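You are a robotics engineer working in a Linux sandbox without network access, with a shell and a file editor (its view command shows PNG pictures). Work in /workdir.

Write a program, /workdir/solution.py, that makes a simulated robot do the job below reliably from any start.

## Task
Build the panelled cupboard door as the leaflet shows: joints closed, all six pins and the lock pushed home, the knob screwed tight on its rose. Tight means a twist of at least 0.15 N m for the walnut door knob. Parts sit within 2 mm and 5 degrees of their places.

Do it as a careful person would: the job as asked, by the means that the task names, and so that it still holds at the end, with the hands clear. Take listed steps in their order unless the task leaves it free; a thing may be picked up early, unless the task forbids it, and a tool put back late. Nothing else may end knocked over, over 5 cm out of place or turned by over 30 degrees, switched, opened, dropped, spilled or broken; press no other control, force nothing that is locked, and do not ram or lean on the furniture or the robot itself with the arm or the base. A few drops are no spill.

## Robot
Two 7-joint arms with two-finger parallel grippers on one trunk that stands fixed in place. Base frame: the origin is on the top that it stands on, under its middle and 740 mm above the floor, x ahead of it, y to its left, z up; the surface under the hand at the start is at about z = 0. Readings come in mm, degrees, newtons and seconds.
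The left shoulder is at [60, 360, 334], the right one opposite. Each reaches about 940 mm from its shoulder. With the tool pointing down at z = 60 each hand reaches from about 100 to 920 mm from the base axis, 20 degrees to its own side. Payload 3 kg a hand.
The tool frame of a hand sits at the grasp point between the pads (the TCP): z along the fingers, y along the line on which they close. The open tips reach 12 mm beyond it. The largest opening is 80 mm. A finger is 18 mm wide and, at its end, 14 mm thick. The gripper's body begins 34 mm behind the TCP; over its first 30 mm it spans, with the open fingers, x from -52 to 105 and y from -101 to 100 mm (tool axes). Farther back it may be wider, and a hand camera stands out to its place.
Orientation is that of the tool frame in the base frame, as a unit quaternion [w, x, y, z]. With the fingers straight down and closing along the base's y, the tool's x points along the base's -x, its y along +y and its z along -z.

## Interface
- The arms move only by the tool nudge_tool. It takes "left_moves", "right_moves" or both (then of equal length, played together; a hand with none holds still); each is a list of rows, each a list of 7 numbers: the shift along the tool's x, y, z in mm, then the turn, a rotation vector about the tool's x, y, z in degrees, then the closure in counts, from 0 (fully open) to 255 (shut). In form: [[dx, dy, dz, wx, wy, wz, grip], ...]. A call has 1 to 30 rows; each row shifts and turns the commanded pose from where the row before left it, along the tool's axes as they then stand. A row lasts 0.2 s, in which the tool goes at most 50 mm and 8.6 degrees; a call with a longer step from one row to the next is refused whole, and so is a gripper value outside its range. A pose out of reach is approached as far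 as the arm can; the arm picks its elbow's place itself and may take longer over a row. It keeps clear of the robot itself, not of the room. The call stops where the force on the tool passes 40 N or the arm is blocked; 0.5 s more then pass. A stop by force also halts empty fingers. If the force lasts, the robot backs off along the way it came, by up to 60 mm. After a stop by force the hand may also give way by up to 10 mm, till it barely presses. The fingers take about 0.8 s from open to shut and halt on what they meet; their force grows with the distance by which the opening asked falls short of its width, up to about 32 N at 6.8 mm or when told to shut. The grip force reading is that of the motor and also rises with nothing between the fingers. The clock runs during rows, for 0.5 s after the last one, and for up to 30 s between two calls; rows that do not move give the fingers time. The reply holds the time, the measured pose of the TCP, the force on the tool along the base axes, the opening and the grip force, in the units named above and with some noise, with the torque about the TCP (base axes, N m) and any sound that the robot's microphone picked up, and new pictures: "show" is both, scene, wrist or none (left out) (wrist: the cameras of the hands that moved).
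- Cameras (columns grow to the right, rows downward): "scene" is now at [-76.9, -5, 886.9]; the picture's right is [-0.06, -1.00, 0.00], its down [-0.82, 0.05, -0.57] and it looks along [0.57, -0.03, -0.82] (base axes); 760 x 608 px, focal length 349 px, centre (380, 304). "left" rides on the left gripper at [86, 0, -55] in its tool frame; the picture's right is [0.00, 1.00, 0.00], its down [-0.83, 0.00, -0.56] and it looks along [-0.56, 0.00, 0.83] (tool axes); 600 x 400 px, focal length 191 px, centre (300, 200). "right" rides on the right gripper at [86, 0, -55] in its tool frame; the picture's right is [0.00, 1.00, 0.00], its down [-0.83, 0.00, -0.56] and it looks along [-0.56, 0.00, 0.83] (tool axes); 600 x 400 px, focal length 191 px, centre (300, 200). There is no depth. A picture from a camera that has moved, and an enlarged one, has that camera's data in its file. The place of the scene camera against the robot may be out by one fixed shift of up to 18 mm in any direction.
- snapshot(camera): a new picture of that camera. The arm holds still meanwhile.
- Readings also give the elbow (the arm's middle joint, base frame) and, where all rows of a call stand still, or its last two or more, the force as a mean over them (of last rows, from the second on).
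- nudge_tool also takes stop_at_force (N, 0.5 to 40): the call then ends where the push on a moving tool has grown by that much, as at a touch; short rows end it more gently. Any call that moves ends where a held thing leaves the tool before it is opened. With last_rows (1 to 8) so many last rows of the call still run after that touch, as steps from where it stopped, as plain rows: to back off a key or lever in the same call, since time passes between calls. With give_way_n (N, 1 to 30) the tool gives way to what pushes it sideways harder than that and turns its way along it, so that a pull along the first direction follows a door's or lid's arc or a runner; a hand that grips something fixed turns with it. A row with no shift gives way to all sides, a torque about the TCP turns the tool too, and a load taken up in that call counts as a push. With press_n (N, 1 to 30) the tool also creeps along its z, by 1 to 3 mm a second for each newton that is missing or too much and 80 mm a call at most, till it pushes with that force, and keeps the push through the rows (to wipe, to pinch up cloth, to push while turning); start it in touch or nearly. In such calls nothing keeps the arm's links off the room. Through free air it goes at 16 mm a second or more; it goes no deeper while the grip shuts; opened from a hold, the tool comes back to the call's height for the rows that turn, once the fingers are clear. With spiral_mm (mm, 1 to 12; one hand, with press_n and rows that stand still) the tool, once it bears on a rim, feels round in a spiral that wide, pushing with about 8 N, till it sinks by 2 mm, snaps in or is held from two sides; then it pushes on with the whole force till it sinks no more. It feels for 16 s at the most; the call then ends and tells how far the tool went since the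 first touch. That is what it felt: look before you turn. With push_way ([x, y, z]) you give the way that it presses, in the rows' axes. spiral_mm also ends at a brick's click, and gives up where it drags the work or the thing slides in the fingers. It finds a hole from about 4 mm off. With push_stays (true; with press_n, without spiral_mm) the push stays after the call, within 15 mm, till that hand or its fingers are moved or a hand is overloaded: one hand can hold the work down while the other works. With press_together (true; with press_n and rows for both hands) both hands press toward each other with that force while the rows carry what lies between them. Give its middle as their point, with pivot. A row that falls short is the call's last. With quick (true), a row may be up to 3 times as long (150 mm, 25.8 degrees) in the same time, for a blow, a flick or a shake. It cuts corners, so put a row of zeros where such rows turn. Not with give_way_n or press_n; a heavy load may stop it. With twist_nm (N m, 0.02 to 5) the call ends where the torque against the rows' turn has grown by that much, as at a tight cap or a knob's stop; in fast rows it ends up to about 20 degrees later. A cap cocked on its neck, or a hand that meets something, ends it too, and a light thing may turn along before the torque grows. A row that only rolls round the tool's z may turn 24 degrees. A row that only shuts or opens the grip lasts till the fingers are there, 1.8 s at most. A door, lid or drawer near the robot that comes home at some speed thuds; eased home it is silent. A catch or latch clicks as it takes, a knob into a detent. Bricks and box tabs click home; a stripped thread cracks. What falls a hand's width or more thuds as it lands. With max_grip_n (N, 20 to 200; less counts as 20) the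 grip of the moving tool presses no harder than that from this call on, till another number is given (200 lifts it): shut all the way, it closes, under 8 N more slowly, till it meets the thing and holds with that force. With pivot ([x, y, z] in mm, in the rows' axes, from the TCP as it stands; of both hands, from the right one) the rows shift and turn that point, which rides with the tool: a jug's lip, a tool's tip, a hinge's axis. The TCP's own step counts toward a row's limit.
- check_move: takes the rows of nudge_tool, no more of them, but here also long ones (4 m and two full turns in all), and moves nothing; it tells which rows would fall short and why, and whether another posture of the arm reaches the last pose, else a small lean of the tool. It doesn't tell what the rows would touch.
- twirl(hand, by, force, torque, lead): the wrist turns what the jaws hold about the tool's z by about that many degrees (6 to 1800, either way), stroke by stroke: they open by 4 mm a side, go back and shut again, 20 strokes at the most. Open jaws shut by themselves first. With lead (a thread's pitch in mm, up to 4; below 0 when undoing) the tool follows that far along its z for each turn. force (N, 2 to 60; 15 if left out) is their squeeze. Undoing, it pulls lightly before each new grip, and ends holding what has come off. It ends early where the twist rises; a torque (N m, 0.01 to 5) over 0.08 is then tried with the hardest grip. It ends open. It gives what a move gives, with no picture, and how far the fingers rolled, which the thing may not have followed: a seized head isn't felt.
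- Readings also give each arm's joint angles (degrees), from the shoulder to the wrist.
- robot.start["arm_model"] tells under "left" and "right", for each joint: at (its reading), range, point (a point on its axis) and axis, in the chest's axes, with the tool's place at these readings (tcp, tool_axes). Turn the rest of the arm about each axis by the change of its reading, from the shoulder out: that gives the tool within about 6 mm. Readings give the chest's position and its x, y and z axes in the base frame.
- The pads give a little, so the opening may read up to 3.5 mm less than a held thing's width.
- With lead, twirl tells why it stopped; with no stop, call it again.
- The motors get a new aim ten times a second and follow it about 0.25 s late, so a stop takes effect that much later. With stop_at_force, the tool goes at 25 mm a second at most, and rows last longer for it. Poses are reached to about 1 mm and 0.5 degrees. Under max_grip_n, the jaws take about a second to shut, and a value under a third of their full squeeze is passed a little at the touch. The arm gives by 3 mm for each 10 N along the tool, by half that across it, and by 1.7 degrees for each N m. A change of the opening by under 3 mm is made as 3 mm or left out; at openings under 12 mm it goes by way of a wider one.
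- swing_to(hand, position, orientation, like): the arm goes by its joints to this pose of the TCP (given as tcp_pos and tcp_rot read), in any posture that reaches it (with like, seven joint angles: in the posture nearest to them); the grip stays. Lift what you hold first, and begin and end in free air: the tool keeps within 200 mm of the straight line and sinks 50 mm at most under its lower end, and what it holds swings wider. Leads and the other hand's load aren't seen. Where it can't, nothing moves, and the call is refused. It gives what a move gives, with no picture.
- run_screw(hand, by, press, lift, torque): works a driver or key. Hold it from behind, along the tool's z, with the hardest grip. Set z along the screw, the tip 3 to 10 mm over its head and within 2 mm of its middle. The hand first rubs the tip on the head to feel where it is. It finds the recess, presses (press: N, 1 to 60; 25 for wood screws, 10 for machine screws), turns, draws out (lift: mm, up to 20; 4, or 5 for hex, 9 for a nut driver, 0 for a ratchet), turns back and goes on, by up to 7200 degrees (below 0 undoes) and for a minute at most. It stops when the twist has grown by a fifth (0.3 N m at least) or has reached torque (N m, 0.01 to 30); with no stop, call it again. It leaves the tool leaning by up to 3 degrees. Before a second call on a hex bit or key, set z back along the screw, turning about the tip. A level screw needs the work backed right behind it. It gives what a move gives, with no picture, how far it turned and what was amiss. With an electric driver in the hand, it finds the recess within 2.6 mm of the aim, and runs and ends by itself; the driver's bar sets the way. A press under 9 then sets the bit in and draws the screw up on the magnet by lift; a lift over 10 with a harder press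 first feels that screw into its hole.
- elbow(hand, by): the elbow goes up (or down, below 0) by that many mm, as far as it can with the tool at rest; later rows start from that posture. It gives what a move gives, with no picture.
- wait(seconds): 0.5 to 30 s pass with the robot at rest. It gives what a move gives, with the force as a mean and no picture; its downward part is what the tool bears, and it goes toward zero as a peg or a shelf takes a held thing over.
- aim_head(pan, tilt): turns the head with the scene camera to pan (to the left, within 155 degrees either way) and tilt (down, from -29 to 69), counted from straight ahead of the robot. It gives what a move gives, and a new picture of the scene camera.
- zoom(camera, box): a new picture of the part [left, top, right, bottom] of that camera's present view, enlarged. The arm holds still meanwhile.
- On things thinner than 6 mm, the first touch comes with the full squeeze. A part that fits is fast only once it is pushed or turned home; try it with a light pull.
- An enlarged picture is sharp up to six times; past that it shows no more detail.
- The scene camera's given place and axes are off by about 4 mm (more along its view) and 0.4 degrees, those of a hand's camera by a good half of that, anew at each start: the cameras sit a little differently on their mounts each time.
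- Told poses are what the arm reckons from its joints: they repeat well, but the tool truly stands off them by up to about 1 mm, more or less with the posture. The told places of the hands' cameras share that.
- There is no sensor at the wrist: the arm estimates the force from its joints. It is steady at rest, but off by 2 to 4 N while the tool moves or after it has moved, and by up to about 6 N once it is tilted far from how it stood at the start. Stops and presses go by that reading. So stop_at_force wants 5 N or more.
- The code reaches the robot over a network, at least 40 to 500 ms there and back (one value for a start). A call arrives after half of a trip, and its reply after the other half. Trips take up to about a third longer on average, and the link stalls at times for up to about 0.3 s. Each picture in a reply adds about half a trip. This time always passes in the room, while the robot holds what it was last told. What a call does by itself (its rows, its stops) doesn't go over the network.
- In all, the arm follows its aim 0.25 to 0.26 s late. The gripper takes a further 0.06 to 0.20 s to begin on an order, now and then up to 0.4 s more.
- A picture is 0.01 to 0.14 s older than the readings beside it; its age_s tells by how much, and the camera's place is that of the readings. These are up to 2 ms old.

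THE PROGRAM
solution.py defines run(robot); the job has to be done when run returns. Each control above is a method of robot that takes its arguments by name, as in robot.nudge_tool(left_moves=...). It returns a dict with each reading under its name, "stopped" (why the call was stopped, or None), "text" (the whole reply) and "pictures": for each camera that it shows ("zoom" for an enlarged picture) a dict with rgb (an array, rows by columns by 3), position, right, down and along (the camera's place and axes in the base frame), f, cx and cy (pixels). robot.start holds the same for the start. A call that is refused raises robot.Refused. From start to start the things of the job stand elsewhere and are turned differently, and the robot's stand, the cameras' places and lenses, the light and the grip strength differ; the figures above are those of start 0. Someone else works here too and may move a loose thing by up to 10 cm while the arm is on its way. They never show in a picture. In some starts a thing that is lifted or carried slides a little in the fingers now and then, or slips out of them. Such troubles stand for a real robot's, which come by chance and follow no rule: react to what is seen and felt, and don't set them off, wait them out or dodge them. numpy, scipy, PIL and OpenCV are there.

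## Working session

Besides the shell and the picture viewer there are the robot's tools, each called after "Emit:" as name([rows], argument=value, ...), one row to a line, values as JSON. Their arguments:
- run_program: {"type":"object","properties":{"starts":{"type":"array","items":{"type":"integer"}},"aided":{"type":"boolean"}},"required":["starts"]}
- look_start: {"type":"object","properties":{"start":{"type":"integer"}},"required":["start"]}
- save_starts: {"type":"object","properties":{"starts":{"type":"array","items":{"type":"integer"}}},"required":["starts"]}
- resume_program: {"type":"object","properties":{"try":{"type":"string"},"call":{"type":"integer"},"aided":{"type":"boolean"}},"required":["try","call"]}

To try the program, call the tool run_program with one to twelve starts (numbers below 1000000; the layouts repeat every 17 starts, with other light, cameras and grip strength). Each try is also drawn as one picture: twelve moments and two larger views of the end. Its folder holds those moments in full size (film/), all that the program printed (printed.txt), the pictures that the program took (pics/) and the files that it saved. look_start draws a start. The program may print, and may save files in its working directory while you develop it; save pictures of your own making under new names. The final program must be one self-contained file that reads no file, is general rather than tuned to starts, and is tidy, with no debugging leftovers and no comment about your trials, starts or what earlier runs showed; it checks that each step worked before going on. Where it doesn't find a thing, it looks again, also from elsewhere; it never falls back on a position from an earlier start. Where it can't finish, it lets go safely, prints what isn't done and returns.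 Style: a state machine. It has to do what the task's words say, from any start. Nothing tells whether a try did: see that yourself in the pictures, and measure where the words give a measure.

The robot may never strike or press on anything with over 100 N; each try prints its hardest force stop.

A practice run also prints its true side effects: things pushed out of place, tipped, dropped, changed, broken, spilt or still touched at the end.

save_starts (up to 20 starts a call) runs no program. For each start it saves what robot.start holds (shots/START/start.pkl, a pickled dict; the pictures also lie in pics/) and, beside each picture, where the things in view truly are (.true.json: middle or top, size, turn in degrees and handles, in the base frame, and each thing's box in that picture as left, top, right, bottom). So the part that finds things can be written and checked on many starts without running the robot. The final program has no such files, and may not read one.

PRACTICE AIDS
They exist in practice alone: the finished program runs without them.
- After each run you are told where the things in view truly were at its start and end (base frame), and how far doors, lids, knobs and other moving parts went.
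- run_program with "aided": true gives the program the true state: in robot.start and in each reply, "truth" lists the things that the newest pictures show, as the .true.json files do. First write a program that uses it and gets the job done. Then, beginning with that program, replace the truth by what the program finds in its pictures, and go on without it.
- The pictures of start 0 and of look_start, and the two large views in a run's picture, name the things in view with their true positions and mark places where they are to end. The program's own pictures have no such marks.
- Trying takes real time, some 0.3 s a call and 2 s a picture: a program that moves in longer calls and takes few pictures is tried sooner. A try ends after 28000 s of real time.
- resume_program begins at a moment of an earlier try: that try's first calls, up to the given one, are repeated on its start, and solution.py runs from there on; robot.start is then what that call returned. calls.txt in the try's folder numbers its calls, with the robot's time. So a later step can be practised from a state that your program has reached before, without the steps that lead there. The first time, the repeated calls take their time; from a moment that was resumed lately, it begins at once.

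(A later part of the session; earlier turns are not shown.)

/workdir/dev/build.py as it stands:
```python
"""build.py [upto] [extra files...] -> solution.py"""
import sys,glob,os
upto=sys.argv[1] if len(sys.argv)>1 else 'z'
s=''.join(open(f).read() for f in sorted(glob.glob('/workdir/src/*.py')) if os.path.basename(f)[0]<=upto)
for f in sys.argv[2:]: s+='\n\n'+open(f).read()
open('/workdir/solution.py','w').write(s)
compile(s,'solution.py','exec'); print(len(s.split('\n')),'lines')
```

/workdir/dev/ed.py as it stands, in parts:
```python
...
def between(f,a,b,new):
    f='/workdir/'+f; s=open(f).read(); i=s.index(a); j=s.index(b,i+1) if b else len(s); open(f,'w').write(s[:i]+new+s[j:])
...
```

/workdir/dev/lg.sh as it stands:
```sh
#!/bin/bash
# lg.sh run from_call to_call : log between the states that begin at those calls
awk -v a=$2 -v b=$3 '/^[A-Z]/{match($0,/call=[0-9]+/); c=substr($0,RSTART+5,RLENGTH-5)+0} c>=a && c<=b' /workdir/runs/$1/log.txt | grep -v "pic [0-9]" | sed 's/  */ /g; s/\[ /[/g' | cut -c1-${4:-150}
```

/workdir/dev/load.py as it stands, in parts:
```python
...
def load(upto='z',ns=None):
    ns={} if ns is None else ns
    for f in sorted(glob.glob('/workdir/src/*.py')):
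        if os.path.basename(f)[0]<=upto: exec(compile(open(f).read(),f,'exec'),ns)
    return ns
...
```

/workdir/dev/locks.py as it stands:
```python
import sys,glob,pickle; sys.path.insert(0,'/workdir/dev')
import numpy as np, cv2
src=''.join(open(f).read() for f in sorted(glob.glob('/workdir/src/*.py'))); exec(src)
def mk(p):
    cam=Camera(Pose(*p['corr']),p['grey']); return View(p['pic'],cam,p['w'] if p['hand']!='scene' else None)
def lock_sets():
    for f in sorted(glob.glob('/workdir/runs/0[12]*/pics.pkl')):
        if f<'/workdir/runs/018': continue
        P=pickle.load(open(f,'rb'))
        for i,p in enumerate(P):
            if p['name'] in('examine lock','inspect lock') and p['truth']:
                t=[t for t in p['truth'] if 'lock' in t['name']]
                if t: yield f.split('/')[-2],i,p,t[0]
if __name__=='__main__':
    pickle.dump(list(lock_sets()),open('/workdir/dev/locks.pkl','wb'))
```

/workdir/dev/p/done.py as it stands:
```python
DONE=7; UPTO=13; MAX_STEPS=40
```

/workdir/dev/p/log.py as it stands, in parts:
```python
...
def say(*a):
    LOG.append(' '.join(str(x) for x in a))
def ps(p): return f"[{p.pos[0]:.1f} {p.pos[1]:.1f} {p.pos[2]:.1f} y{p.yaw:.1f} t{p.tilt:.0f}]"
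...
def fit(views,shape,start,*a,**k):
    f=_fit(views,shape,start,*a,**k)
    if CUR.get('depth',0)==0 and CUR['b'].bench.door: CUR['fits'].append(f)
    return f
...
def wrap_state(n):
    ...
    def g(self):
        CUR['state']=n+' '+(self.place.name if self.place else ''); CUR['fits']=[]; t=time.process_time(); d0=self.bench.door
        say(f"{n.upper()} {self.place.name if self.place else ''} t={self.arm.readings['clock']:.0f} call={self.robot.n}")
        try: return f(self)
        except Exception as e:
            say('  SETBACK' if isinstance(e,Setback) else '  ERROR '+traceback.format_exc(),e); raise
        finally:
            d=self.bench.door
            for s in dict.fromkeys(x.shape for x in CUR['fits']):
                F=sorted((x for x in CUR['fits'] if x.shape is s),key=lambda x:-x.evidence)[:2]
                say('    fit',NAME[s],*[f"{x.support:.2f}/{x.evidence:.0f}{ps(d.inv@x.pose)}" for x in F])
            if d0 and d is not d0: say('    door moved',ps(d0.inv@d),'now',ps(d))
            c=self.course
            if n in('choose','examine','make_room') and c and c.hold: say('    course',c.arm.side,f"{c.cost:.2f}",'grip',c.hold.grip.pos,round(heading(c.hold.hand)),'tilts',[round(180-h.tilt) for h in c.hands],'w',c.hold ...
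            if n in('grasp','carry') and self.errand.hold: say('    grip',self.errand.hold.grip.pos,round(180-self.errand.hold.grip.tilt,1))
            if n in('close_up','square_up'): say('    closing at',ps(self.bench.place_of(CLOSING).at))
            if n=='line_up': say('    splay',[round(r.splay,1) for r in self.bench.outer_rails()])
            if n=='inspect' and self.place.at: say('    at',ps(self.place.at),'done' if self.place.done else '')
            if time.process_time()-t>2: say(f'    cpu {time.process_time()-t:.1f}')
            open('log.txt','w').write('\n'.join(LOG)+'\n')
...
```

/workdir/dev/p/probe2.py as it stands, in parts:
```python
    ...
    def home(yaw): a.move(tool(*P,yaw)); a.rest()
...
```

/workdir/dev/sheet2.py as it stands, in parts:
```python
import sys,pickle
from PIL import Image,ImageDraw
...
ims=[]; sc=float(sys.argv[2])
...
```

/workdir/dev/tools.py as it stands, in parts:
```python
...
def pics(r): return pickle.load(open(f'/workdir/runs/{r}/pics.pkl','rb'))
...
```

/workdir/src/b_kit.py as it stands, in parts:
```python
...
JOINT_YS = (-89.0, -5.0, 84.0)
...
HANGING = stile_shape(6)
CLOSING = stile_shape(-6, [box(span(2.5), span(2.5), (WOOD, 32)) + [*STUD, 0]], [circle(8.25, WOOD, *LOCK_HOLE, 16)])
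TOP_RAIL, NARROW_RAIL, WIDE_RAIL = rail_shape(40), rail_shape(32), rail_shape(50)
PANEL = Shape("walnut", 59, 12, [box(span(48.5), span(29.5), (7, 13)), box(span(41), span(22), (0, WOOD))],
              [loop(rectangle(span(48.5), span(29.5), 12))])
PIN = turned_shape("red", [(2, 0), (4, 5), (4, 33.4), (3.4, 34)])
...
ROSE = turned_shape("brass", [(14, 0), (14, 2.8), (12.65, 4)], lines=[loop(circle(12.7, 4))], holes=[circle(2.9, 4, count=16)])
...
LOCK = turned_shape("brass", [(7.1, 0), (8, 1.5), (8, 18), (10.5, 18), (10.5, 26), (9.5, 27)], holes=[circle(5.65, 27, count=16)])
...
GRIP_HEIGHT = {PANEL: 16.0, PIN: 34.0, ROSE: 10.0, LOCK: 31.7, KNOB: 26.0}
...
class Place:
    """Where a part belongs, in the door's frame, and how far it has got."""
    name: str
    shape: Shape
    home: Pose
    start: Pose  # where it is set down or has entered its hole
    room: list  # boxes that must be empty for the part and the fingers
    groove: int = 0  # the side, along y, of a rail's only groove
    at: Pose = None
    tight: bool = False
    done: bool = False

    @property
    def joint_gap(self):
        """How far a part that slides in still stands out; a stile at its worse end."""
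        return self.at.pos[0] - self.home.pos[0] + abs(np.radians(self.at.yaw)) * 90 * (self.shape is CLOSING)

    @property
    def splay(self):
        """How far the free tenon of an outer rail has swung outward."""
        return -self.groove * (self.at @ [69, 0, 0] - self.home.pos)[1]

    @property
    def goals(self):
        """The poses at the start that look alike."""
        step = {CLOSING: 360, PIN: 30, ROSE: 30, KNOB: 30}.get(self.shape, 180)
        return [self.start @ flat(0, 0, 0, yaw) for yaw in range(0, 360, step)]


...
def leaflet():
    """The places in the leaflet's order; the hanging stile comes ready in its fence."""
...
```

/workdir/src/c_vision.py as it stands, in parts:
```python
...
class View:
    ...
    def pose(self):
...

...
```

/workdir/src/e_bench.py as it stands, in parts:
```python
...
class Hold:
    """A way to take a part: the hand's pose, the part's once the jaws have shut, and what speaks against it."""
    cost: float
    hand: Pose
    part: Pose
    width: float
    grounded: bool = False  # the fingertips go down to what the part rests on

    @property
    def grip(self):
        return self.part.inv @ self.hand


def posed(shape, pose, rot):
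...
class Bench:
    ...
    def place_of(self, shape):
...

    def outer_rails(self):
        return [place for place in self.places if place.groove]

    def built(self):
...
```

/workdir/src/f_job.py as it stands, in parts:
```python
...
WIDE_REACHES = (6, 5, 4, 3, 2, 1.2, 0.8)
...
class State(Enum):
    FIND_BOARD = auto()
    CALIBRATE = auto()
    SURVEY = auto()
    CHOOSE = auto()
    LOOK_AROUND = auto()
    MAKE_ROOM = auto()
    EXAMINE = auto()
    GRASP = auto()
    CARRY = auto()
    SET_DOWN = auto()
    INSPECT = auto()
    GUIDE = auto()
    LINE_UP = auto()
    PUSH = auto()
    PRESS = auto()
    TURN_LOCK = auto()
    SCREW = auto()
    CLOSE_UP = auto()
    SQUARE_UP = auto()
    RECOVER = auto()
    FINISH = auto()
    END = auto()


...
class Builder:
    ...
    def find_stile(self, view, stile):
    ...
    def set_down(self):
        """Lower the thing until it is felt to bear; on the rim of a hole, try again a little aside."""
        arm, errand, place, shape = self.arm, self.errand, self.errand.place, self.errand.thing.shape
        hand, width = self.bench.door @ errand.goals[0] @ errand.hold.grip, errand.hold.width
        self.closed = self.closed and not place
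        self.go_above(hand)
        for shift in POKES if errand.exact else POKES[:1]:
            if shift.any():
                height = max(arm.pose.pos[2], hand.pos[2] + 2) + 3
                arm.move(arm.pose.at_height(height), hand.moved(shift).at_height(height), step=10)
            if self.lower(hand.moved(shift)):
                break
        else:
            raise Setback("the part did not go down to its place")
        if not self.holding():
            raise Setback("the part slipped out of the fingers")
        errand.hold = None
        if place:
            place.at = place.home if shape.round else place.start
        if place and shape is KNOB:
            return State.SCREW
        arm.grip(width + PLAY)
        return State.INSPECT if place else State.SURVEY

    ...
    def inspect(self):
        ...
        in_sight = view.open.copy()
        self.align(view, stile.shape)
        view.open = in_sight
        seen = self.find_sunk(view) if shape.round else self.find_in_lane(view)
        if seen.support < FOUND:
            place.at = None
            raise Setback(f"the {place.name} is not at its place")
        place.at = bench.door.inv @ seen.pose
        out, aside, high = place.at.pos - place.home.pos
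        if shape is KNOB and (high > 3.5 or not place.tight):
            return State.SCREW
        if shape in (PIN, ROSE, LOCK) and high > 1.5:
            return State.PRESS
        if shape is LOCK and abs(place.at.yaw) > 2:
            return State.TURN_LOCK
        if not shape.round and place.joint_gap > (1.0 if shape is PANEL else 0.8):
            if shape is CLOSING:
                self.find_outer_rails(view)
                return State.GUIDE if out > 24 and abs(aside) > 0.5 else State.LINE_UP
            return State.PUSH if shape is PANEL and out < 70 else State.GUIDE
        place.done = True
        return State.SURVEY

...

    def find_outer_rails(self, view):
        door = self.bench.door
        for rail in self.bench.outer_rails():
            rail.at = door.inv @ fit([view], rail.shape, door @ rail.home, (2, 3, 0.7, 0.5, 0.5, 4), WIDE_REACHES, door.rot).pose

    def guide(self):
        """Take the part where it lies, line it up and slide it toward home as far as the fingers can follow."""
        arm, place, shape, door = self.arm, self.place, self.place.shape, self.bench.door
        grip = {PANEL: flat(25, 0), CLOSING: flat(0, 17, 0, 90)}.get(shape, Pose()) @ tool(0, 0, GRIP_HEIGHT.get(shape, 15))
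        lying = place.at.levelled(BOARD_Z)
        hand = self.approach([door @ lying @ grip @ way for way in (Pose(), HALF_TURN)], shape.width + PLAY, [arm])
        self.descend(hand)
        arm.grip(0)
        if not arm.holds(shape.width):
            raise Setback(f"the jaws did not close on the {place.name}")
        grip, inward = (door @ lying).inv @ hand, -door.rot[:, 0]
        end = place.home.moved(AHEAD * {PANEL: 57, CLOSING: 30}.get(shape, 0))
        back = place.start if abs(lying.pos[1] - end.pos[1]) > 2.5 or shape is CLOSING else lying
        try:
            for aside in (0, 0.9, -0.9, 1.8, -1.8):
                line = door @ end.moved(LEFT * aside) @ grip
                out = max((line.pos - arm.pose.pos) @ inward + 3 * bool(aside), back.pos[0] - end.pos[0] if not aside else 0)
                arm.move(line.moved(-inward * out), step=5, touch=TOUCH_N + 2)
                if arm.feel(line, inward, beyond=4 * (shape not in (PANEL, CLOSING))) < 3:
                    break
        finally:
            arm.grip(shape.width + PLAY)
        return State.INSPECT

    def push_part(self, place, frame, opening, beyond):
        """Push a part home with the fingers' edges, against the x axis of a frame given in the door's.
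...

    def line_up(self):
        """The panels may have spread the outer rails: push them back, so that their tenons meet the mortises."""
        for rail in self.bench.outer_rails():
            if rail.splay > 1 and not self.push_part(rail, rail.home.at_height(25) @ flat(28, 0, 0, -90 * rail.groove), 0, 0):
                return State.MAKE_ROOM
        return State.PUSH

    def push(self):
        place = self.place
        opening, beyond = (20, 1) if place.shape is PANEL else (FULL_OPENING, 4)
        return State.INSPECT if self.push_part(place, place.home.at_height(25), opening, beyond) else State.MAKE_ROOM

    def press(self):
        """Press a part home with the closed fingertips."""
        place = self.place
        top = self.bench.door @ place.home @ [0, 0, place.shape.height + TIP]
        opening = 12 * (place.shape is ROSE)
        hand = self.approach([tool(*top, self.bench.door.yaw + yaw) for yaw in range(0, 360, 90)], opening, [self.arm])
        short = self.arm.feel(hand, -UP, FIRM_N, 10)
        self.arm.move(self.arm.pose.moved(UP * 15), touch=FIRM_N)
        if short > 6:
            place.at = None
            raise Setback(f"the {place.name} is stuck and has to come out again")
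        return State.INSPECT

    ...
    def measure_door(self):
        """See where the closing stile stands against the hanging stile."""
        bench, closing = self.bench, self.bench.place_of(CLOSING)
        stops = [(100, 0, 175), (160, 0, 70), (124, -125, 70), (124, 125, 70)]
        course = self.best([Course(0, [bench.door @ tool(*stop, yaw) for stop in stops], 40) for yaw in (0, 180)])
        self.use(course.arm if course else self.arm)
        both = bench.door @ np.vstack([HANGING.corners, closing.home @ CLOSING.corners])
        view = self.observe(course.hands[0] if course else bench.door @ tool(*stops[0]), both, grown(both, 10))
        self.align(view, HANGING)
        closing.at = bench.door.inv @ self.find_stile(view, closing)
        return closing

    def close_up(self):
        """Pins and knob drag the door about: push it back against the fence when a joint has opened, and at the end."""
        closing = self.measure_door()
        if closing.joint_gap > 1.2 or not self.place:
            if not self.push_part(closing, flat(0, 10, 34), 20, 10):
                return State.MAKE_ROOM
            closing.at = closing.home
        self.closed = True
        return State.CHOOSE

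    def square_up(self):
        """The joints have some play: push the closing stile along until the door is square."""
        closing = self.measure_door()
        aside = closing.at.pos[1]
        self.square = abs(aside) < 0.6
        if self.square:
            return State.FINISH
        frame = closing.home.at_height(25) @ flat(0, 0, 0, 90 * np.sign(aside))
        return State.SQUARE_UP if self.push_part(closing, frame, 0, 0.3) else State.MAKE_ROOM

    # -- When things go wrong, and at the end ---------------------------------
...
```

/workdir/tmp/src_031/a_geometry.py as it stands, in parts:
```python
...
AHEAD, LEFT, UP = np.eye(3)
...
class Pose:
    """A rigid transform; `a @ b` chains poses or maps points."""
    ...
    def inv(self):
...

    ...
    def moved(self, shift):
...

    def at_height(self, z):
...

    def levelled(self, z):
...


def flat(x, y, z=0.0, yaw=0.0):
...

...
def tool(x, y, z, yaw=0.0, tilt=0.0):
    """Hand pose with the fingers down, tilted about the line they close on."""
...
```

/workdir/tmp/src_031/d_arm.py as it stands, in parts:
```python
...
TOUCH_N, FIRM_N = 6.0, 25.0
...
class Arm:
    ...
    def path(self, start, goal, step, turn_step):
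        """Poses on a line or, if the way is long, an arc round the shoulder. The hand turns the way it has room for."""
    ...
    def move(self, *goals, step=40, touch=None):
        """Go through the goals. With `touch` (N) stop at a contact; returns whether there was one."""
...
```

```bash
cd /workdir/dev && cat > stall.py <<'E'
from locks import *
np.set_printoptions(precision=1,suppress=True,linewidth=200)
P=pickle.load(open('/workdir/runs/037_start217/pics.pkl','rb'))
for i,p in enumerate(P):
    if p['name']!='inspect closing stile' : continue
    v=mk(p); door=Pose(*p['door']); s=fit([v],HANGING,door@flat(0,0,9),(4,4,1.5,.5,.5,2),WIDE_REACHES); door=s.pose.levelled(s.pose.pos[2])@flat(0,0,-9)
    out=[]
    for pl in leaflet()[1:6]:
        f=fit([v],pl.shape,door@pl.home,(2,3,0.7,0.5,0.5,4),WIDE_REACHES,door.rot); at=door.inv@f.pose
        out.append(f"{pl.name[:3]} {f.support:.2f} {(at.pos-pl.home.pos)[:2]} tip {(at@[69,0,0]-pl.home.pos)[1]:.1f} |")
    f=max((fit([v],CLOSING,door@flat(x,0,9),(6,3,.7,.5,.5,3),WIDE_REACHES[2:],door.rot) for x in range(124,164,6)),key=lambda f:f.evidence); at=door.inv@f.pose
    print(i,*out,at.pos[:2],f"{at.yaw:.1f}",'mort',np.array([(at@[-13,y,0])[1]-y for y in JOINT_YS]))
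E
python3 stall.py; cd ..; python3 dev/sheet2.py tmp/s.png 1.6 037_start217:63 037_start217:75
```

```text
59 nar 0.75 [ 0.5 -1.6] tip -3.7 | top 0.74 [ 0.5 -0.8] tip -1.7 | wid 0.75 [0.  0.4] tip 0.6 | upp 0.57 [-0.8  1.6] tip 0.8 | low 0.61 [-1.  -2.5] tip -2.4 | [157.1   0.1] 0.3 mort [0. 0. 0.]
60 nar 0.82 [-0.1 -0.8] tip -1.5 | top 0.70 [0.5 0.3] tip 0.8 | wid 0.67 [0.1 0.4] tip 0.5 | upp 0.46 [-1.4  2.7] tip 3.3 | low 0.42 [-1.6 -2.4] tip -2.6 | [143.8   0.7] -0.1 mort [0.7 0.7 0.7]
61 nar 0.82 [-0.1 -0.3] tip -0.5 | top 0.69 [0.9 0.7] tip 1.6 | wid 0.67 [0.3 0.4] tip 0.6 | upp 0.44 [-1.4  3. ] tip 3.9 | low 0.40 [-1.4 -2.4] tip -2.5 | [143.6   1.6] 0.1 mort [1.6 1.6 1.6]
62 nar 0.82 [-0.2 -0.2] tip -0.2 | top 0.68 [0.9 0.8] tip 1.9 | wid 0.66 [0.3 0.4] tip 0.6 | upp 0.48 [-1.6  3.2] tip 4.4 | low 0.42 [-1.9 -2.4] tip -2.3 | [143.7   1.8] -0.2 mort [1.9 1.9 1.9]
63 nar 0.82 [-0.1 -0.2] tip -0.2 | top 0.70 [1.  0.8] tip 1.9 | wid 0.68 [0.1 0.4] tip 0.6 | upp 0.46 [-1.5  3.1] tip 4.1 | low 0.39 [-2.1 -2.4] tip -2.3 | [143.7   1.8] -0.1 mort [1.8 1.8 1.8]
64 nar 0.82 [-0.2 -0.1] tip -0.1 | top 0.71 [1.1 0.9] tip 2.2 | wid 0.66 [0.3 0.6] tip 1.2 | upp 0.43 [-1.   3.3] tip 4.8 | low 0.39 [-2.  -2.2] tip -1.9 | [143.6   2.1] 0.2 mort [2. 2. 2.]
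65 nar 0.69 [ 0.2 -0.2] tip -0.2 | top 0.70 [1.2 0.8] tip 2.0 | wid 0.65 [0.5 0.5] tip 0.9 | upp 0.53 [-0.7  3.3] tip 4.3 | low 0.60 [-1.  -2.4] tip -2.1 | [143.8   1.9] 0.1 mort [1.9 1.9 1.9]
66 nar 0.69 [ 0.2 -0.1] tip -0.1 | top 0.68 [1.3 0.9] tip 2.1 | wid 0.67 [0.4 0.5] tip 0.9 | upp 0.55 [-0.7  3.5] tip 4.6 | low 0.59 [-1.  -2.4] tip -1.9 | [143.8   2.1] 0.2 mort [2.1 2.1 2.1]
67 nar 0.71 [ 0.1 -0.1] tip -0.1 | top 0.70 [1.1 0.9] tip 2.1 | wid 0.64 [0.4 0.5] tip 0.8 | upp 0.58 [-0.8  3.5] tip 4.6 | low 0.62 [-1.  -2.4] tip -2.1 | [143.8   2.1] -0.2 mort [2.1 2.1 2.1]
68 nar 0.69 [ 0.3 -0. ] tip -0.0 | top 0.72 [1.5 0.9] tip 2.1 | wid 0.65 [0.5 0.7] tip 1.3 | upp 0.57 [-0.7  3.5] tip 4.6 | low 0.62 [-1.  -2.2] tip -1.7 | [143.9   2.2] 0.1 mort [2.2 2.2 2.2]
69 nar 0.64 [0.3 0.9] tip 2.0 | top 0.60 [1.2 1. ] tip 2.4 | wid 0.64 [ 0.1 -0.1] tip -0.1 | upp 0.52 [-0.7  3.5] tip 4.8 | low 0.54 [-0.7 -3.1] tip -2.6 | [142.    1.8] -1.5 mort [2.2 2.2 2.1]
70 nar 0.65 [0.4 1. ] tip 2.1 | top 0.57 [0.6 1.1] tip 2.3 | wid 0.65 [ 0.1 -0.1] tip -0.1 | upp 0.52 [-0.6  3.6] tip 4.8 | low 0.54 [-0.7 -3. ] tip -2.5 | [141.3   1.6] -2.2 mort [2.1 2.1 2. ]
71 nar 0.65 [0.4 0.9] tip 2.0 | top 0.58 [0.4 1. ] tip 2.2 | wid 0.65 [ 0.2 -0.1] tip -0.2 | upp 0.53 [-0.7  3.6] tip 4.7 | low 0.54 [-0.6 -3. ] tip -2.6 | [141.3   1.4] -2.3 mort [2.  1.9 1.9]
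72 nar 0.64 [0.4 1. ] tip 2.0 | top 0.57 [0.5 1. ] tip 2.1 | wid 0.64 [ 0.1 -0.2] tip -0.2 | upp 0.59 [-0.7  3.6] tip 4.6 | low 0.57 [-0.7 -3.1] tip -2.8 | [141.2   1.3] -2.2 mort [1.9 1.8 1.8]
73 nar 0.63 [0.4 0.9] tip 2.0 | top 0.58 [0.6 1. ] tip 2.1 | wid 0.64 [ 0.2 -0.2] tip -0.2 | upp 0.54 [-0.6  3.7] tip 4.7 | low 0.53 [-0.6 -3. ] tip -2.6 | [141.3   1.3] -2.2 mort [1.9 1.8 1.8]
74 nar 0.64 [0.5 0.9] tip 1.9 | top 0.58 [0.5 1.1] tip 2.1 | wid 0.64 [ 0.1 -0.2] tip -0.2 | upp 0.53 [-0.6  3.7] tip 4.8 | low 0.52 [-0.6 -3. ] tip -2.5 | [141.2   1.4] -2.2 mort [1.9 1.9 1.8]
75 nar 0.63 [0.5 0.9] tip 1.9 | top 0.58 [0.4 1. ] tip 2.1 | wid 0.65 [ 0.1 -0.2] tip -0.2 | upp 0.54 [-0.6  3.6] tip 4.6 | low 0.53 [-0.6 -3. ] tip -2.6 | [141.1   1.3] -2.3 mort [1.9 1.8 1.7]
76 nar 0.63 [0.6 0.9] tip 1.9 | top 0.55 [0.5 1. ] tip 2.0 | wid 0.65 [ 0.2 -0.1] tip -0.1 | upp 0.51 [-0.5  3.5] tip 4.6 | low 0.53 [-0.5 -3. ] tip -2.6 | [141.2   1.3] -2.3 mort [1.9 1.8 1.7]
77 nar 0.64 [0.6 0.9] tip 2.0 | top 0.57 [0.6 1.1] tip 2.1 | wid 0.65 [ 0.1 -0.1] tip -0.1 | upp 0.54 [-0.6  3.6] tip 4.7 | low 0.53 [-0.6 -3. ] tip -2.4 | [141.2   1.4] -2.3 mort [2.  1.9 1.9]
78 nar 0.64 [0.6 0.9] tip 2.0 | top 0.57 [0.5 1. ] tip 2.0 | wid 0.65 [ 0.1 -0.1] tip -0.1 | upp 0.57 [-0.6  3.6] tip 4.6 | low 0.55 [-0.6 -3.1] tip -2.6 | [141.1   1.3] -2.3 mort [1.8 1.8 1.7]
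79 nar 0.64 [0.6 0.9] tip 1.9 | top 0.58 [0.5 1. ] tip 1.9 | wid 0.64 [ 0.2 -0.2] tip -0.2 | upp 0.53 [-0.5  3.5] tip 4.5 | low 0.54 [-0.5 -3.1] tip -2.6 | [141.2   1.1] -2.3 mort [1.7 1.7 1.6]
80 nar 0.60 [0.5 0.7] tip 1.5 | top 0.56 [0.3 0.8] tip 1.6 | wid 0.61 [0.4 0.5] tip 1.1 | upp 0.54 [-0.5  3.4] tip 4.2 | low 0.57 [-0.4 -2.4] tip -1.5 | [139.   1.] -1.4 mort [1.3 1.3 1.3]
81 nar 0.59 [-1.9  0.3] tip 0.4 | top 0.49 [0.  0.5] tip 0.7 | wid 0.48 [-0.2  0.2] tip 0.3 | upp 0.44 [3.  2.8] tip 3.0 | low 0.43 [ 2.8 -2.6] tip -2.6 | [123.9   0.4] 0.1 mort [0.3 0.3 0.3]
```

View /workdir/tmp/s.png

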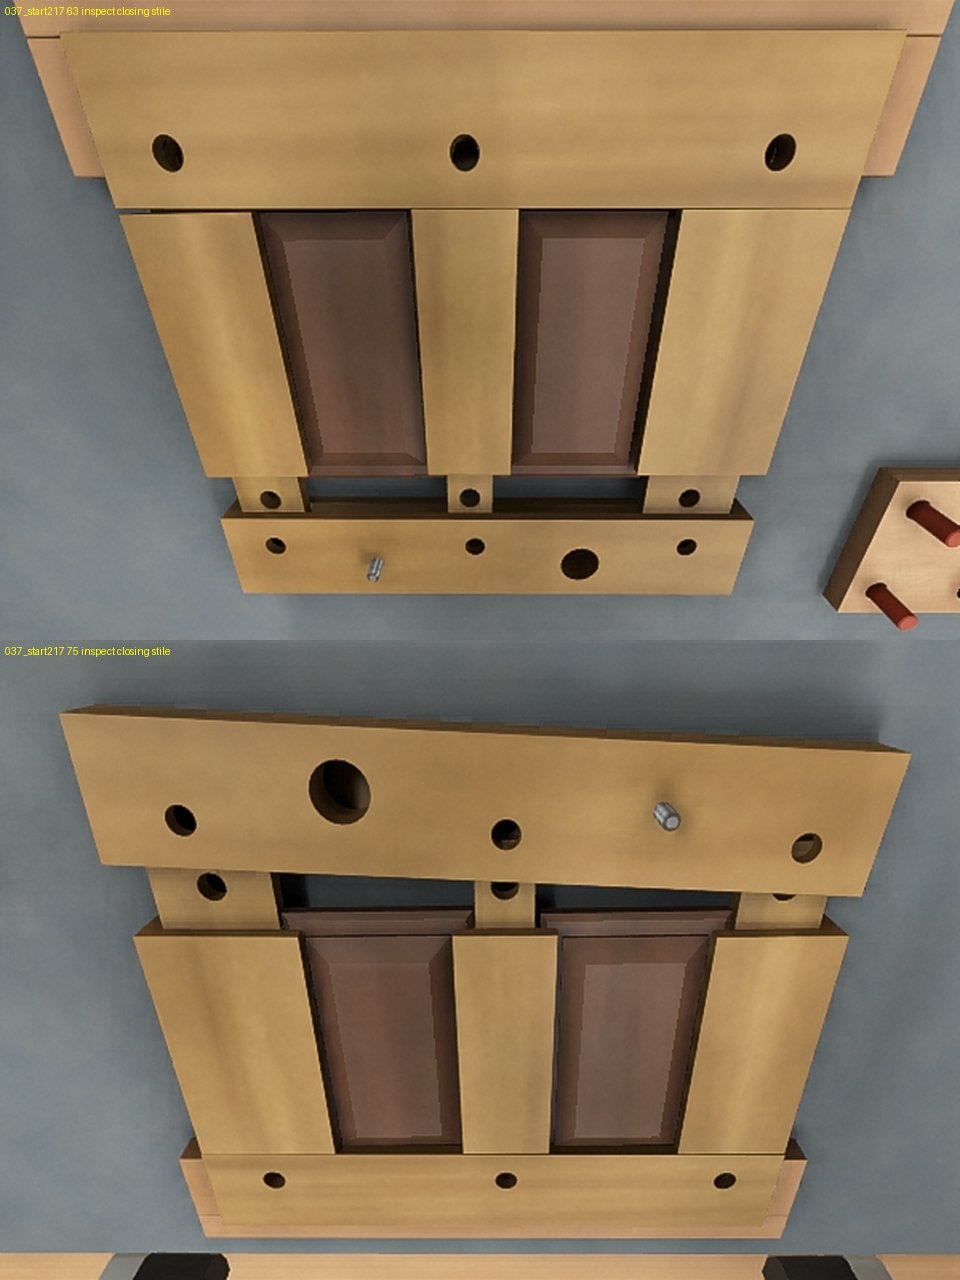

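```bash
cd /workdir && grep -n "^PRESS" runs/03*/log.txt | cut -d: -f1,3 | awk '{print $1,$2,$3}' | sort | uniq -c | sort -rn | head -20; c=$(grep -m1 "^PRESS lock" runs/037_start214/log.txt | sed 's/.*call=//'); dev/lg.sh 037_start214 $((c-6)) $((c+22))
```

```text
      1 runs/037_start214/log.txt:PRESS lock t=913
      1 runs/037_start214/log.txt:PRESS lock t=903
      1 runs/037_start214/log.txt:PRESS lock t=893
      1 runs/037_start214/log.txt:PRESS lock t=883
      1 runs/037_start214/log.txt:PRESS lock t=873
      1 runs/037_start214/log.txt:PRESS lock t=863
      1 runs/037_start214/log.txt:PRESS lock t=852
      1 runs/034_start1/log.txt:PRESS pin 5
      1 runs/032_start212/log.txt:PRESS pin 6
      1 runs/032_start212/log.txt:PRESS lock t=854
INSPECT lock t=850 call=633
 #636 nudge r [127. 40.5 99.7] y-0 w27.7 g0 F[1. 0.4 0.4] j3=-9 e607 
 true [127.5 39.6] z[11.0, 38.0] y-0 t0
 fit CLOSING 0.84/106[124.9 0.0 9.2 y0.1 t0]
 fit LOCK 0.98/68[126.9 39.9 12.6 y0.0 t0] 0.98/68[127.0 39.9 12.5 y0.0 t0]
 door moved [-0.1 -0.6 0.1 y0.0 t0] now [389.4 -156.3 -0.0 y0.1 t0]
 at [126.9 39.9 12.6 y-0.4 t0] 
PRESS lock t=852 call=637
 #640 nudge r [126.6 40.4 66.7] y-0 w27.7 g0 F[0.5 -0.2 1.1] j3=-8 e592 
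 #641 nudge r [126.5 40.6 66.5] y-0 w0.0 g30 F[0.3 -0.4 1.2] j3=-8 e592 
 #642 nudge r [127.4 39.5 56.2] y-0 w0.0 g30 F[1.3 0.7 1.5] j3=-7 e586 
 #643 nudge r [128.3 40.2 50. ] y0 w0.0 g31 F[0.3 1.6 2.3] j3=-7 e582 TOUCH 
 #644 nudge r [127.9 40.1 64.8] y0 w0.0 g30 F[0.5 1.1 0.5] j3=-8 e590 
INSPECT lock t=861 call=644
 #647 nudge r [126.9 40.1 99.8] y0 w0.0 g30 F[0.5 1.3 0.7] j3=-9 e608 
 true [127.6 40.1] z[11.0, 38.0] y-0 t0
 fit CLOSING 0.87/117[124.9 0.0 9.2 y0.1 t0]
 fit LOCK 0.97/66[126.9 39.8 12.6 y0.0 t0] 0.96/66[127.0 39.8 12.5 y0.0 t0]
 door moved [0.1 0.2 -0.0 y-0.0 t0] now [389.6 -156.1 -0.1 y0.1 t0]
 at [126.9 39.8 12.6 y0.2 t0] 
PRESS lock t=863 call=648
 #651 nudge r [127.4 39.8 65.9] y0 w0.0 g30 F[1.4 -0.5 0.7] j3=-8 e591 
 #652 nudge r [127.2 40. 56.5] y-0 w0.0 g30 F[1.5 -0.9 0.9] j3=-7 e586 
 #653 nudge r [128.1 40.6 50.2] y0 w0.0 g30 F[1.2 -0.1 2.4] j3=-7 e582 TOUCH 
 #654 nudge r [127.6 40.6 64.8] y0 w0.0 g31 F[0.9 0.1 1. ] j3=-7 e590 
INSPECT lock t=871 call=654
 #657 nudge r [127.2 39.5 100.3] y-0 w0.0 g30 F[2. 0.9 0.7] j3=-8 e608 
 true [127.5 39.9] z[11.0, 38.0] y-0 t0
 fit CLOSING 0.85/110[124.9 0.0 9.2 y0.1 t0]
 fit LOCK 0.97/66[126.9 39.9 12.6 y0.0 t0] 0.97/66[127.0 39.9 12.4 y0.0 t0]
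 door moved [0.3 0.2 -0.1 y-0.0 t0] now [389.9 -155.9 -0.1 y0.1 t0]
 at [126.9 39.9 12.6 y0.7 t0] 
PRESS lock t=873 call=658
 #661 nudge r [126.6 40.6 66.2] y0 w0.0 g30 F[0. 0.7 1.2] j3=-7 e591 
 #662 nudge r [127.5 39.8 56. ] y0 w0.0 g30 F[1.1 0.8 -0.6] j3=-7 e586 
 #663 nudge r [128.2 40.2 50. ] y-0 w0.0 g30 F[-5.1 -3.5 21.3] j3=-6 e582 
 #664 nudge r [127.3 39.7 54.9] y-0 w0.0 g30 F[1. 0.4 0.9] j3=-7 e585 
```

```bash
cd /workdir && cp -r src tmp/src_037 && python3 - <<'E'
import sys; sys.path.insert(0,'/workdir/dev'); from ed import *
sub(B,'''    @property
    def splay(self):
        """How far the free tenon of an outer rail has swung outward."""
        return -self.groove * (self.at @ [69, 0, 0] - self.home.pos)[1]
''','''    @property
    def swing(self):
        """How far the free tenon of a rail stands to the left of its line."""
        return (self.at @ [69, 0, 0] - self.home.pos)[1]
''')
sub(B,'''    tight: bool = False
''','''    tight: bool = False  # felt to be pressed or screwed home
''')
sub(E,'''    def outer_rails(self):
        return [place for place in self.places if place.groove]
''','''    def rails(self):
        return [place for place in self.places if place.shape in (TOP_RAIL, NARROW_RAIL, WIDE_RAIL)]
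''')
sub(F,'''    LINE_UP = auto()
''','''    GATHER = auto()
    LINE_UP = auto()
''')
sub(F,'''            place.at = place.home if shape.round else place.start
''','''            place.at, place.tight = place.home if shape.round else place.start, False
''')
sub(F,'''        out, aside, high = place.at.pos - place.home.pos
''','''        out, _, high = place.at.pos - place.home.pos
''')
sub(F,'''        if shape in (PIN, ROSE, LOCK) and high > 1.5:
''','''        if shape in (PIN, ROSE, LOCK) and high > (3 if place.tight else 1.5):
''')
sub(F,'''            if shape is CLOSING:
                self.find_outer_rails(view)
                return State.GUIDE if out > 24 and abs(aside) > 0.5 else State.LINE_UP
''','''            if shape is CLOSING:
                self.find_rails(view)
                return State.GATHER if place.joint_gap > 15 else State.PUSH
''')
sub(F,'''    def find_outer_rails(self, view):
        door = self.bench.door
        for rail in self.bench.outer_rails():
''','''    def find_rails(self, view):
        door = self.bench.door
        for rail in self.bench.rails():
''')
sub(F,'''        grip = {PANEL: flat(25, 0), CLOSING: flat(0, 17, 0, 90)}.get(shape, Pose()) @ tool(0, 0, GRIP_HEIGHT.get(shape, 15))
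''','''        grip = tool(25 * (shape is PANEL), 0, GRIP_HEIGHT.get(shape, 15))
''')
sub(F,'''        end = place.home.moved(AHEAD * {PANEL: 57, CLOSING: 30}.get(shape, 0))
        back = place.start if abs(lying.pos[1] - end.pos[1]) > 2.5 or shape is CLOSING else lying
''','''        end = place.home.moved(AHEAD * 57 * (shape is PANEL))
        back = place.start if abs(lying.pos[1] - end.pos[1]) > 2.5 else lying
''')
sub(F,"beyond=4 * (shape not in (PANEL, CLOSING))","beyond=4 * (shape is not PANEL)")
between(F,'    def line_up(self):','    def push(self):','''    def shift_stile(self, aim):
        """Push the closing stile along by one of its ends, till it stands `aim` to the left of its line."""
        closing = self.bench.place_of(CLOSING)
        x, y, _ = closing.at.pos
        side = np.sign(y - aim)
        return self.push_part(closing, flat(x, 0, 25, 90 * side), 0, -side * aim)

    def gather(self):
        """The panels may have spread the outer rails: push them back, so that all tenons can meet their mortises."""
        entered = self.place.at.pos[0] - self.place.home.pos[0] < 24
        spread = [rail for rail in self.bench.rails() if -rail.groove * rail.swing > (0.3 if entered else 1)]
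        for rail in spread:
            if not self.push_part(rail, rail.home.at_height(25) @ flat(28, 0, 0, -90 * rail.groove), 0, 0):
                return State.MAKE_ROOM
        if spread:
            self.find_rails(self.measure_door())
        return State.LINE_UP

    def line_up(self):
        """Shift the closing stile so that no tenon stands farther off its mortise than need be."""
        swings = [rail.swing for rail in self.bench.rails()]
        aim = (min(swings) + max(swings)) / 2
        return State.PUSH if abs(self.place.at.pos[1] - aim) < 0.5 or self.shift_stile(aim) else State.MAKE_ROOM

''')
sub(F,'''        self.arm.move(self.arm.pose.moved(UP * 15), touch=FIRM_N)
''','''        self.arm.move(self.arm.pose.moved(UP * 15), touch=FIRM_N)
        place.tight = short < 1
''')
sub(F,'''        """See where the closing stile stands against the hanging stile."""''','''        """See where the closing stile stands against the hanging stile; returns the picture."""''')
sub(F,'''bench.door @ np.vstack([HANGING.corners, closing.home @ CLOSING.corners])''','''bench.door @ np.vstack([HANGING.corners, closing.at @ CLOSING.corners])''')
sub(F,'''        closing.at = bench.door.inv @ self.find_stile(view, closing)
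        return closing
''','''        closing.at = bench.door.inv @ self.find_stile(view, closing)
        return view
''')
sub(F,'''        closing = self.measure_door()
        if closing.joint_gap''','''        self.measure_door()
        closing = self.bench.place_of(CLOSING)
        if closing.joint_gap''')
sub(F,'''        closing = self.measure_door()
        aside = closing.at.pos[1]
''','''        self.measure_door()
        aside = self.bench.place_of(CLOSING).at.pos[1]
''')
sub(F,'''        frame = closing.home.at_height(25) @ flat(0, 0, 0, 90 * np.sign(aside))
        return State.SQUARE_UP if self.push_part(closing, frame, 0, 0.3) else State.MAKE_ROOM
''','''        return State.SQUARE_UP if self.shift_stile(-0.3 * np.sign(aside)) else State.MAKE_ROOM
''')
sub(L,"""            if n=='line_up': say('    splay',[round(r.splay,1) for r in self.bench.outer_rails()])""","""            if n in('line_up','gather'): say('    swing n,t,w',np.array([r.swing for r in self.bench.rails()]),'stile',ps(self.place.at))""")
E
echo 'DONE=6; AT={6:flat(144,1,9)}; UPTO=7; MAX_STEPS=40' > dev/p/done.py; python3 dev/build.py z dev/p/log.py dev/p/done.py; grep -n "^[A-Z].*closing" runs/037_start217/log.txt | sed -n '30,60p' | tr '\n' ';' | cut -c1-900
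```

```text
1886 lines
675:LINE_UP closing stile t=613 call=456;677:PUSH closing stile t=613 call=456;682:INSPECT closing stile t=621 call=462;692:LINE_UP closing stile t=623 call=466;699:PUSH closing stile t=635 call=473;705:INSPECT closing stile t=646 call=480;715:LINE_UP closing stile t=649 call=484;717:PUSH closing stile t=649 call=484;722:INSPECT closing stile t=657 call=490;732:LINE_UP closing stile t=660 call=494;734:PUSH closing stile t=660 call=494;739:INSPECT closing stile t=668 call=500;749:LINE_UP closing stile t=670 call=504;751:PUSH closing stile t=670 call=504;756:INSPECT closing stile t=678 call=510;766:LINE_UP closing stile t=681 call=514;768:PUSH closing stile t=681 call=514;773:INSPECT closing stile t=689 call=520;783:LINE_UP closing stile t=692 call=524;785:PUSH closing stile t=692 call=524;790:INSPECT closing stile t=699 call=530;800:LINE_UP closing stile t=702 call=534;802:PUSH closing st
```

Emit:
resume_program(try="037_start217", call=404, aided=true)

```text
start 217: the program ran to its end; ended at 682 s after 88 calls; force stops 0; side effects: none; picture: runs/038_start217/film.png
truly, at the start (base frame, mm): top door rail middle [480.0, -217.0, 19.0], turned -87.0 degrees; narrow door rail middle [480.0, -140.0, 19.0], turned 88.0 degrees; wide door rail middle [453.0, -347.0, 19.0], turned -30.0 degrees; raised walnut panel middle [458.0, 245.0, 19.0], turned 93.0 degrees; raised walnut panel middle [458.0, 350.0, 19.0], turned 86.0 degrees; closing stile middle [656.0, -104.0, 25.0], turned 91.0 degrees; red joint pin middle [562.0, 225.0, 29.0], turned 90.0 degrees; red joint pin middle [562.0, 267.0, 29.0], turned 90.0 degrees; red joint pin middle [562.0, 309.0, 29.0], turned 90.0 degrees; red joint pin middle [604.0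, 225.0, 29.0], turned 90.0 degrees; red joint pin middle [604.0, 267.0, 29.0], turned 90.0 degrees; red joint pin middle [604.0, 309.0, 29.0], turned 90.0 degrees; brass lock barrel middle [580.0, 463.0, 23.0], turned -90.0 degrees; brass knob rose middle [672.0, 245.0, 21.0], turned 90.0 degrees; walnut door knob middle [709.0, 175.0, 24.0], turned -55.0 degrees; cupboard door kit board middle [550.0, 45.0, 12.0], turned 90.0 degrees
truly, at the end (base frame, mm): top door rail middle [500.0, -44.0, 19.0], turned 90.0 degrees; narrow door rail middle [500.0, 40.0, 19.0], turned 90.0 degrees; wide door rail middle [500.0, 129.0, 19.0], turned 90.0 degrees; raised walnut panel middle [499.0, 79.0, 19.0], turned 90.0 degrees; raised walnut panel middle [500.0, 0.0, 19.0], turned 91.0 degrees; closing stile middle [562.0, 45.0, 25.0], turned 90.0 degrees; red joint pin middle [561.0, 225.0, 29.0], turned 90.0 degrees; brass lock barrel middle [579.0, 463.0, 23.0], turned -90.0 degrees; brass knob rose middle [672.0, 245.0, 21.0], turned 90.0 degrees; walnut door knob middle [709.0, 175.0, 24.0], turned -55.0 degrees
The door is built.
real 120 cpu 7
```

Emit:
resume_program(try="037_start217", call=520, aided=true)

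```text
start 217: the program ran to its end; ended at 996 s after 231 calls; force stops 0; side effects: none; picture: runs/039_start217/film.png
truly, at the start (base frame, mm): top door rail middle [480.0, -217.0, 19.0], turned -87.0 degrees; narrow door rail middle [480.0, -140.0, 19.0], turned 88.0 degrees; wide door rail middle [453.0, -347.0, 19.0], turned -30.0 degrees; raised walnut panel middle [458.0, 245.0, 19.0], turned 93.0 degrees; raised walnut panel middle [458.0, 350.0, 19.0], turned 86.0 degrees; closing stile middle [656.0, -104.0, 25.0], turned 91.0 degrees; red joint pin middle [562.0, 225.0, 29.0], turned 90.0 degrees; red joint pin middle [562.0, 267.0, 29.0], turned 90.0 degrees; red joint pin middle [562.0, 309.0, 29.0], turned 90.0 degrees; red joint pin middle [604.0, 225.0, 29.0], turned 90.0 degrees; red joint pin middle [604.0, 267.0, 29.0], turned 90.0 degrees; red joint pin middle [604.0, 309.0, 29.0], turned 90.0 degrees; brass lock barrel middle [580.0, 463.0, 23.0], turned -90.0 degrees; brass knob rose middle [672.0, 245.0, 21.0], turned 90.0 degrees; walnut door knob middle [709.0, 175.0, 24.0], turned -55.0 degrees; cupboard door kit board middle [550.0, 45.0, 12.0], turned 90.0 degrees
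truly, at the end (base frame, mm): top door rail middle [500.0, -45.0, 19.0], turned 89.0 degrees; narrow door rail middle [500.0, 39.0, 19.0], turned 89.0 degrees; wide door rail middle [500.0, 128.0, 19.0], turned 88.0 degrees; raised walnut panel middle [499.0, 78.0, 19.0], turned 89.0 degrees; raised walnut panel middle [499.0, -1.0, 19.0], turned 90.0 degrees; closing stile middle [577.0, 43.0, 25.0], turned 87.0 degrees; red joint pin middle [561.0, 225.0, 29.0], turned 90.0 degrees; brass lock barrel middle [579.0, 463.0, 23.0], turned -90.0 degrees; brass knob rose middle [671.0, 245.0, 21.0], turned 90.0 degrees; walnut door knob middle [708.0, 175.0, 24.0], turned -55.0 degrees
Not done: closing stile, squaring up (last trouble: no headway).
real 260 cpu 9
```

```bash
cd /workdir && grep "^[A-Z]\|swing\|^    at\|TOUCH" runs/038_start217/log.txt | sed 's/  */ /g' | cut -c1-110 | tail -22; echo; grep "^[A-Z]\|swing\|^    at\|#" runs/039_start217/log.txt | sed 's/  */ /g' | cut -c1-110 | sed -n '22,100p'
```

```text
FIND_BOARD t=553 call=0
CALIBRATE t=558 call=5
 #20 swing l [-20.2 434.7 297. ] y0 w79.9 g0 F[0.1 0.7 2.6] j3=3 e652 
FIND_BOARD t=601 call=32
 #35 swing r [ -18.4 -525.5 300.9] y0 w79.6 g0 F[0.5 0. 0.7] j3=2 e653 
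SURVEY t=613 call=38
CHOOSE t=613 call=40
INSPECT closing stile t=613 call=40
 at [143.7 1.8 9.4 y-0.1 t0] 
GATHER closing stile t=621 call=44
 swing n,t,w [-0.1 1.9 0.3] stile [143.6 1.9 9.6 y-0.1 t0]
LINE_UP closing stile t=637 call=55
 swing n,t,w [-0.1 1.9 0.3] stile [143.6 1.9 9.6 y-0.1 t0]
PUSH closing stile t=648 call=62
 #69 nudge r [151.1 -0.8 24.4] y0 w79.9 g0 F[0.6 0.2 0.1] j3=18 e485 TOUCH 
INSPECT closing stile t=662 call=70
 at [123.9 0.1 9.3 y0.0 t0] done
SURVEY closing stile t=664 call=74
CHOOSE closing stile t=669 call=78
SQUARE_UP t=669 call=78
FINISH t=676 call=82

GATHER closing stile t=761 call=44
 swing n,t,w [ 2. 2.1 -0.2] stile [141.0 1.3 9.2 y-2.2 t0]
LINE_UP closing stile t=761 call=44
 swing n,t,w [ 2. 2.1 -0.2] stile [141.0 1.3 9.2 y-2.2 t0]
PUSH closing stile t=761 call=44
 #47 nudge r [180. 0.2 66.5] y-0 w79.6 g0 F[-0.5 -0.1 1.5] j3=21 e491 
 #48 nudge r [180.8 -0.3 25.6] y-0 w79.6 g0 F[-0.6 0.5 1.1] j3=19 e467 
 #49 nudge r [170.1 -1.1 25.4] y-0 w79.6 g0 F[ 1.6 -0.4 -0.4] j3=19 e475 TOUCH 
 #50 nudge r [174.6 -0.2 25.2] y-0 w79.6 g0 F[-0.6 -0.2 0.7] j3=19 e472 
INSPECT closing stile t=769 call=50
 #53 nudge r [100.7 -0. 165.2] y-0 w79.6 g0 F[-0.4 -0.3 1.9] j3=26 e579 
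 at [140.6 -0.3 9.2 y-2.7 t0] 
GATHER closing stile t=771 call=54
 swing n,t,w [ 0.2 0.5 -1.6] stile [140.6 -0.3 9.2 y-2.7 t0]
LINE_UP closing stile t=771 call=54
 swing n,t,w [ 0.2 0.5 -1.6] stile [140.6 -0.3 9.2 y-2.7 t0]
PUSH closing stile t=771 call=54
 #57 nudge r [180.3 -0.1 66.5] y-0 w79.6 g0 F[-1.2 -0.1 1.9] j3=20 e491 
 #58 nudge r [181.2 0.2 25.4] y-0 w79.6 g0 F[-0.4 0.5 0.8] j3=19 e467 
 #59 nudge r [170.6 -0.2 25.3] y0 w79.6 g0 F[ 0.2 -1.2 -0.5] j3=19 e474 TOUCH 
 #60 nudge r [174.9 0.4 25.4] y0 w79.6 g0 F[-1.4 -0.6 0.1] j3=19 e470 
INSPECT closing stile t=779 call=60
 #63 nudge r [ 99.5 -0.7 164.3] y0 w79.6 g0 F[-1.2 0.9 0.7] j3=25 e580 
 at [140.4 -1.0 9.2 y-2.9 t0] 
GATHER closing stile t=782 call=64
 swing n,t,w [-0.5 -0.2 -2.2] stile [140.4 -1.0 9.2 y-2.9 t0]
LINE_UP closing stile t=782 call=64
 swing n,t,w [-0.5 -0.2 -2.2] stile [140.4 -1.0 9.2 y-2.9 t0]
PUSH closing stile t=782 call=64
 #67 nudge r [181.1 0.3 66.2] y-0 w79.6 g0 F[-1.2 -0.5 0.9] j3=19 e492 
 #68 nudge r [181.1 0.3 25.7] y-0 w79.6 g0 F[-1. -0.6 1.8] j3=19 e467 
 #69 nudge r [170.2 -0.5 25. ] y-1 w79.6 g0 F[ 0.1 -0.3 0.3] j3=19 e474 TOUCH 
 #70 nudge r [174.7 0.4 25. ] y0 w79.6 g0 F[-1.2 1. 1.9] j3=19 e471 
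INSPECT closing stile t=790 call=70
 #73 nudge r [100.2 -1.1 164.9] y0 w79.6 g0 F[ 0.3 -0.7 1.5] j3=25 e580 
 at [140.3 -1.4 9.3 y-3.0 t0] 
GATHER closing stile t=793 call=74
 #77 nudge r [ 89.9 -125.3 66.2] y90 w79.6 g0 F[-0.6 -1.1 0.7] j3=35 e564 
 #78 nudge r [ 90. -125.3 66.3] y90 w0.0 g22 F[-0.7 -0.7 0.8] j3=35 e564 
 #79 nudge r [ 89.5 -125.1 25.6] y90 w0.0 g22 F[-0.2 -0.4 0.6] j3=30 e540 
 #80 nudge r [ 90.5 -118.5 24.9] y90 w0.0 g22 F[1. 0.2 0.7] j3=30 e538 
 #81 nudge r [ 90.8 -123.8 24.8] y90 w0.0 g22 F[0. 0.4 0.5] j3=30 e539 
 #84 nudge r [ 99.7 -0.4 175.5] y-180 w0.0 g22 F[-1.2 -1.9 0.9] j3=57 e547 
 swing n,t,w [-0.8 -0.6 -2.4] stile [140.5 -1.3 9.5 y-3.0 t0]
LINE_UP closing stile t=808 call=85
 swing n,t,w [-0.8 -0.6 -2.4] stile [140.5 -1.3 9.5 y-3.0 t0]
PUSH closing stile t=808 call=85
 #88 nudge r [180.6 -0.4 65.7] y-180 w0.0 g22 F[-0.7 -0.6 1.9] j3=46 e453 
 #89 nudge r [180.8 -0.6 65.7] y-180 w79.6 g0 F[-1. -0.8 2. ] j3=46 e453 
 #90 nudge r [181.5 0.8 25.2] y180 w79.6 g0 F[-1.3 0. 0.7] j3=43 e429 
 #91 nudge r [170.5 -0.5 25.1] y-180 w79.6 g0 F[-0.4 0.3 1. ] j3=43 e436 TOUCH 
 #92 nudge r [174.6 -0.1 24.8] y-180 w79.6 g0 F[-0.3 0. 0.4] j3=43 e434 
INSPECT closing stile t=818 call=92
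 #95 nudge r [100.5 0.1 166. ] y-180 w79.6 g0 F[-0.7 -0.5 1. ] j3=56 e543 
 at [140.3 -1.7 9.2 y-2.9 t0] 
GATHER closing stile t=821 call=96
 #99 nudge r [ 89.5 -125.9 66.4] y90 w79.6 g0 F[-1.2 -0.9 1. ] j3=34 e565 
 #100 nudge r [ 89.5 -125.9 66.3] y90 w0.0 g20 F[-1.2 -0.7 1.2] j3=34 e565 
 #101 nudge r [ 90.2 -126.2 25.4] y90 w0.0 g21 F[-1.7 0.1 1. ] j3=30 e539 
 #102 nudge r [ 90.7 -117.9 25. ] y90 w0.0 g21 F[-0.2 -2.8 1.4] j3=30 e537 
 #103 nudge r [ 90.6 -121.8 25.1] y90 w0.0 g21 F[-0.9 0.6 1.3] j3=30 e538 
 #106 nudge r [ 99.2 -0.7 175.4] y180 w0.0 g20 F[-0.2 -0.2 0.1] j3=57 e547 
 swing n,t,w [-0.1 0. -1.9] stile [140.5 -0.5 9.6 y-2.9 t0]
LINE_UP closing stile t=837 call=107
 swing n,t,w [-0.1 0. -1.9] stile [140.5 -0.5 9.6 y-2.9 t0]
PUSH closing stile t=837 call=107
 #110 nudge r [180.7 -1.3 66. ] y180 w0.0 g20 F[-1.1 0.5 0.4] j3=45 e455 
 #111 nudge r [180.8 -1.3 66.2] y180 w79.6 g0 F[-1.2 -0.6 1.2] j3=45 e456 
 #112 nudge r [181. 0.6 25.3] y-180 w79.6 g0 F[-1.5 -1.1 0.8] j3=43 e431 
 #113 nudge r [170.2 0.6 25.7] y180 w79.6 g0 F[0.1 0.8 1.3] j3=42 e438 TOUCH 
 #114 nudge r [174.4 1. 25.2] y180 w79.6 g0 F[-0.3 -0.1 1.2] j3=42 e436 
INSPECT closing stile t=846 call=114
 #117 nudge r [100.1 -1.5 164.3] y180 w79.6 g0 F[-0.2 -1.1 -0.1] j3=54 e547 
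 at [140.2 -2.0 9.4 y-3.2 t0] 
GATHER closing stile t=849 call=118
 #121 nudge r [ 90.1 -125.6 68. ] y90 w79.6 g0 F[-1.4 0.2 1.2] j3=33 e567 
 #122 nudge r [ 90. -125.5 67.8] y90 w0.0 g20 F[-1.5 -0.1 1.3] j3=33 e566 
 #123 nudge r [ 90.3 -125.8 24.6] y90 w0.0 g20 F[-1.3 -1.1 1.1] j3=28 e541 
 #124 nudge r [ 90.7 -118.8 25.9] y90 w0.0 g20 F[-0.6 -2. 1.1] j3=28 e540 
```

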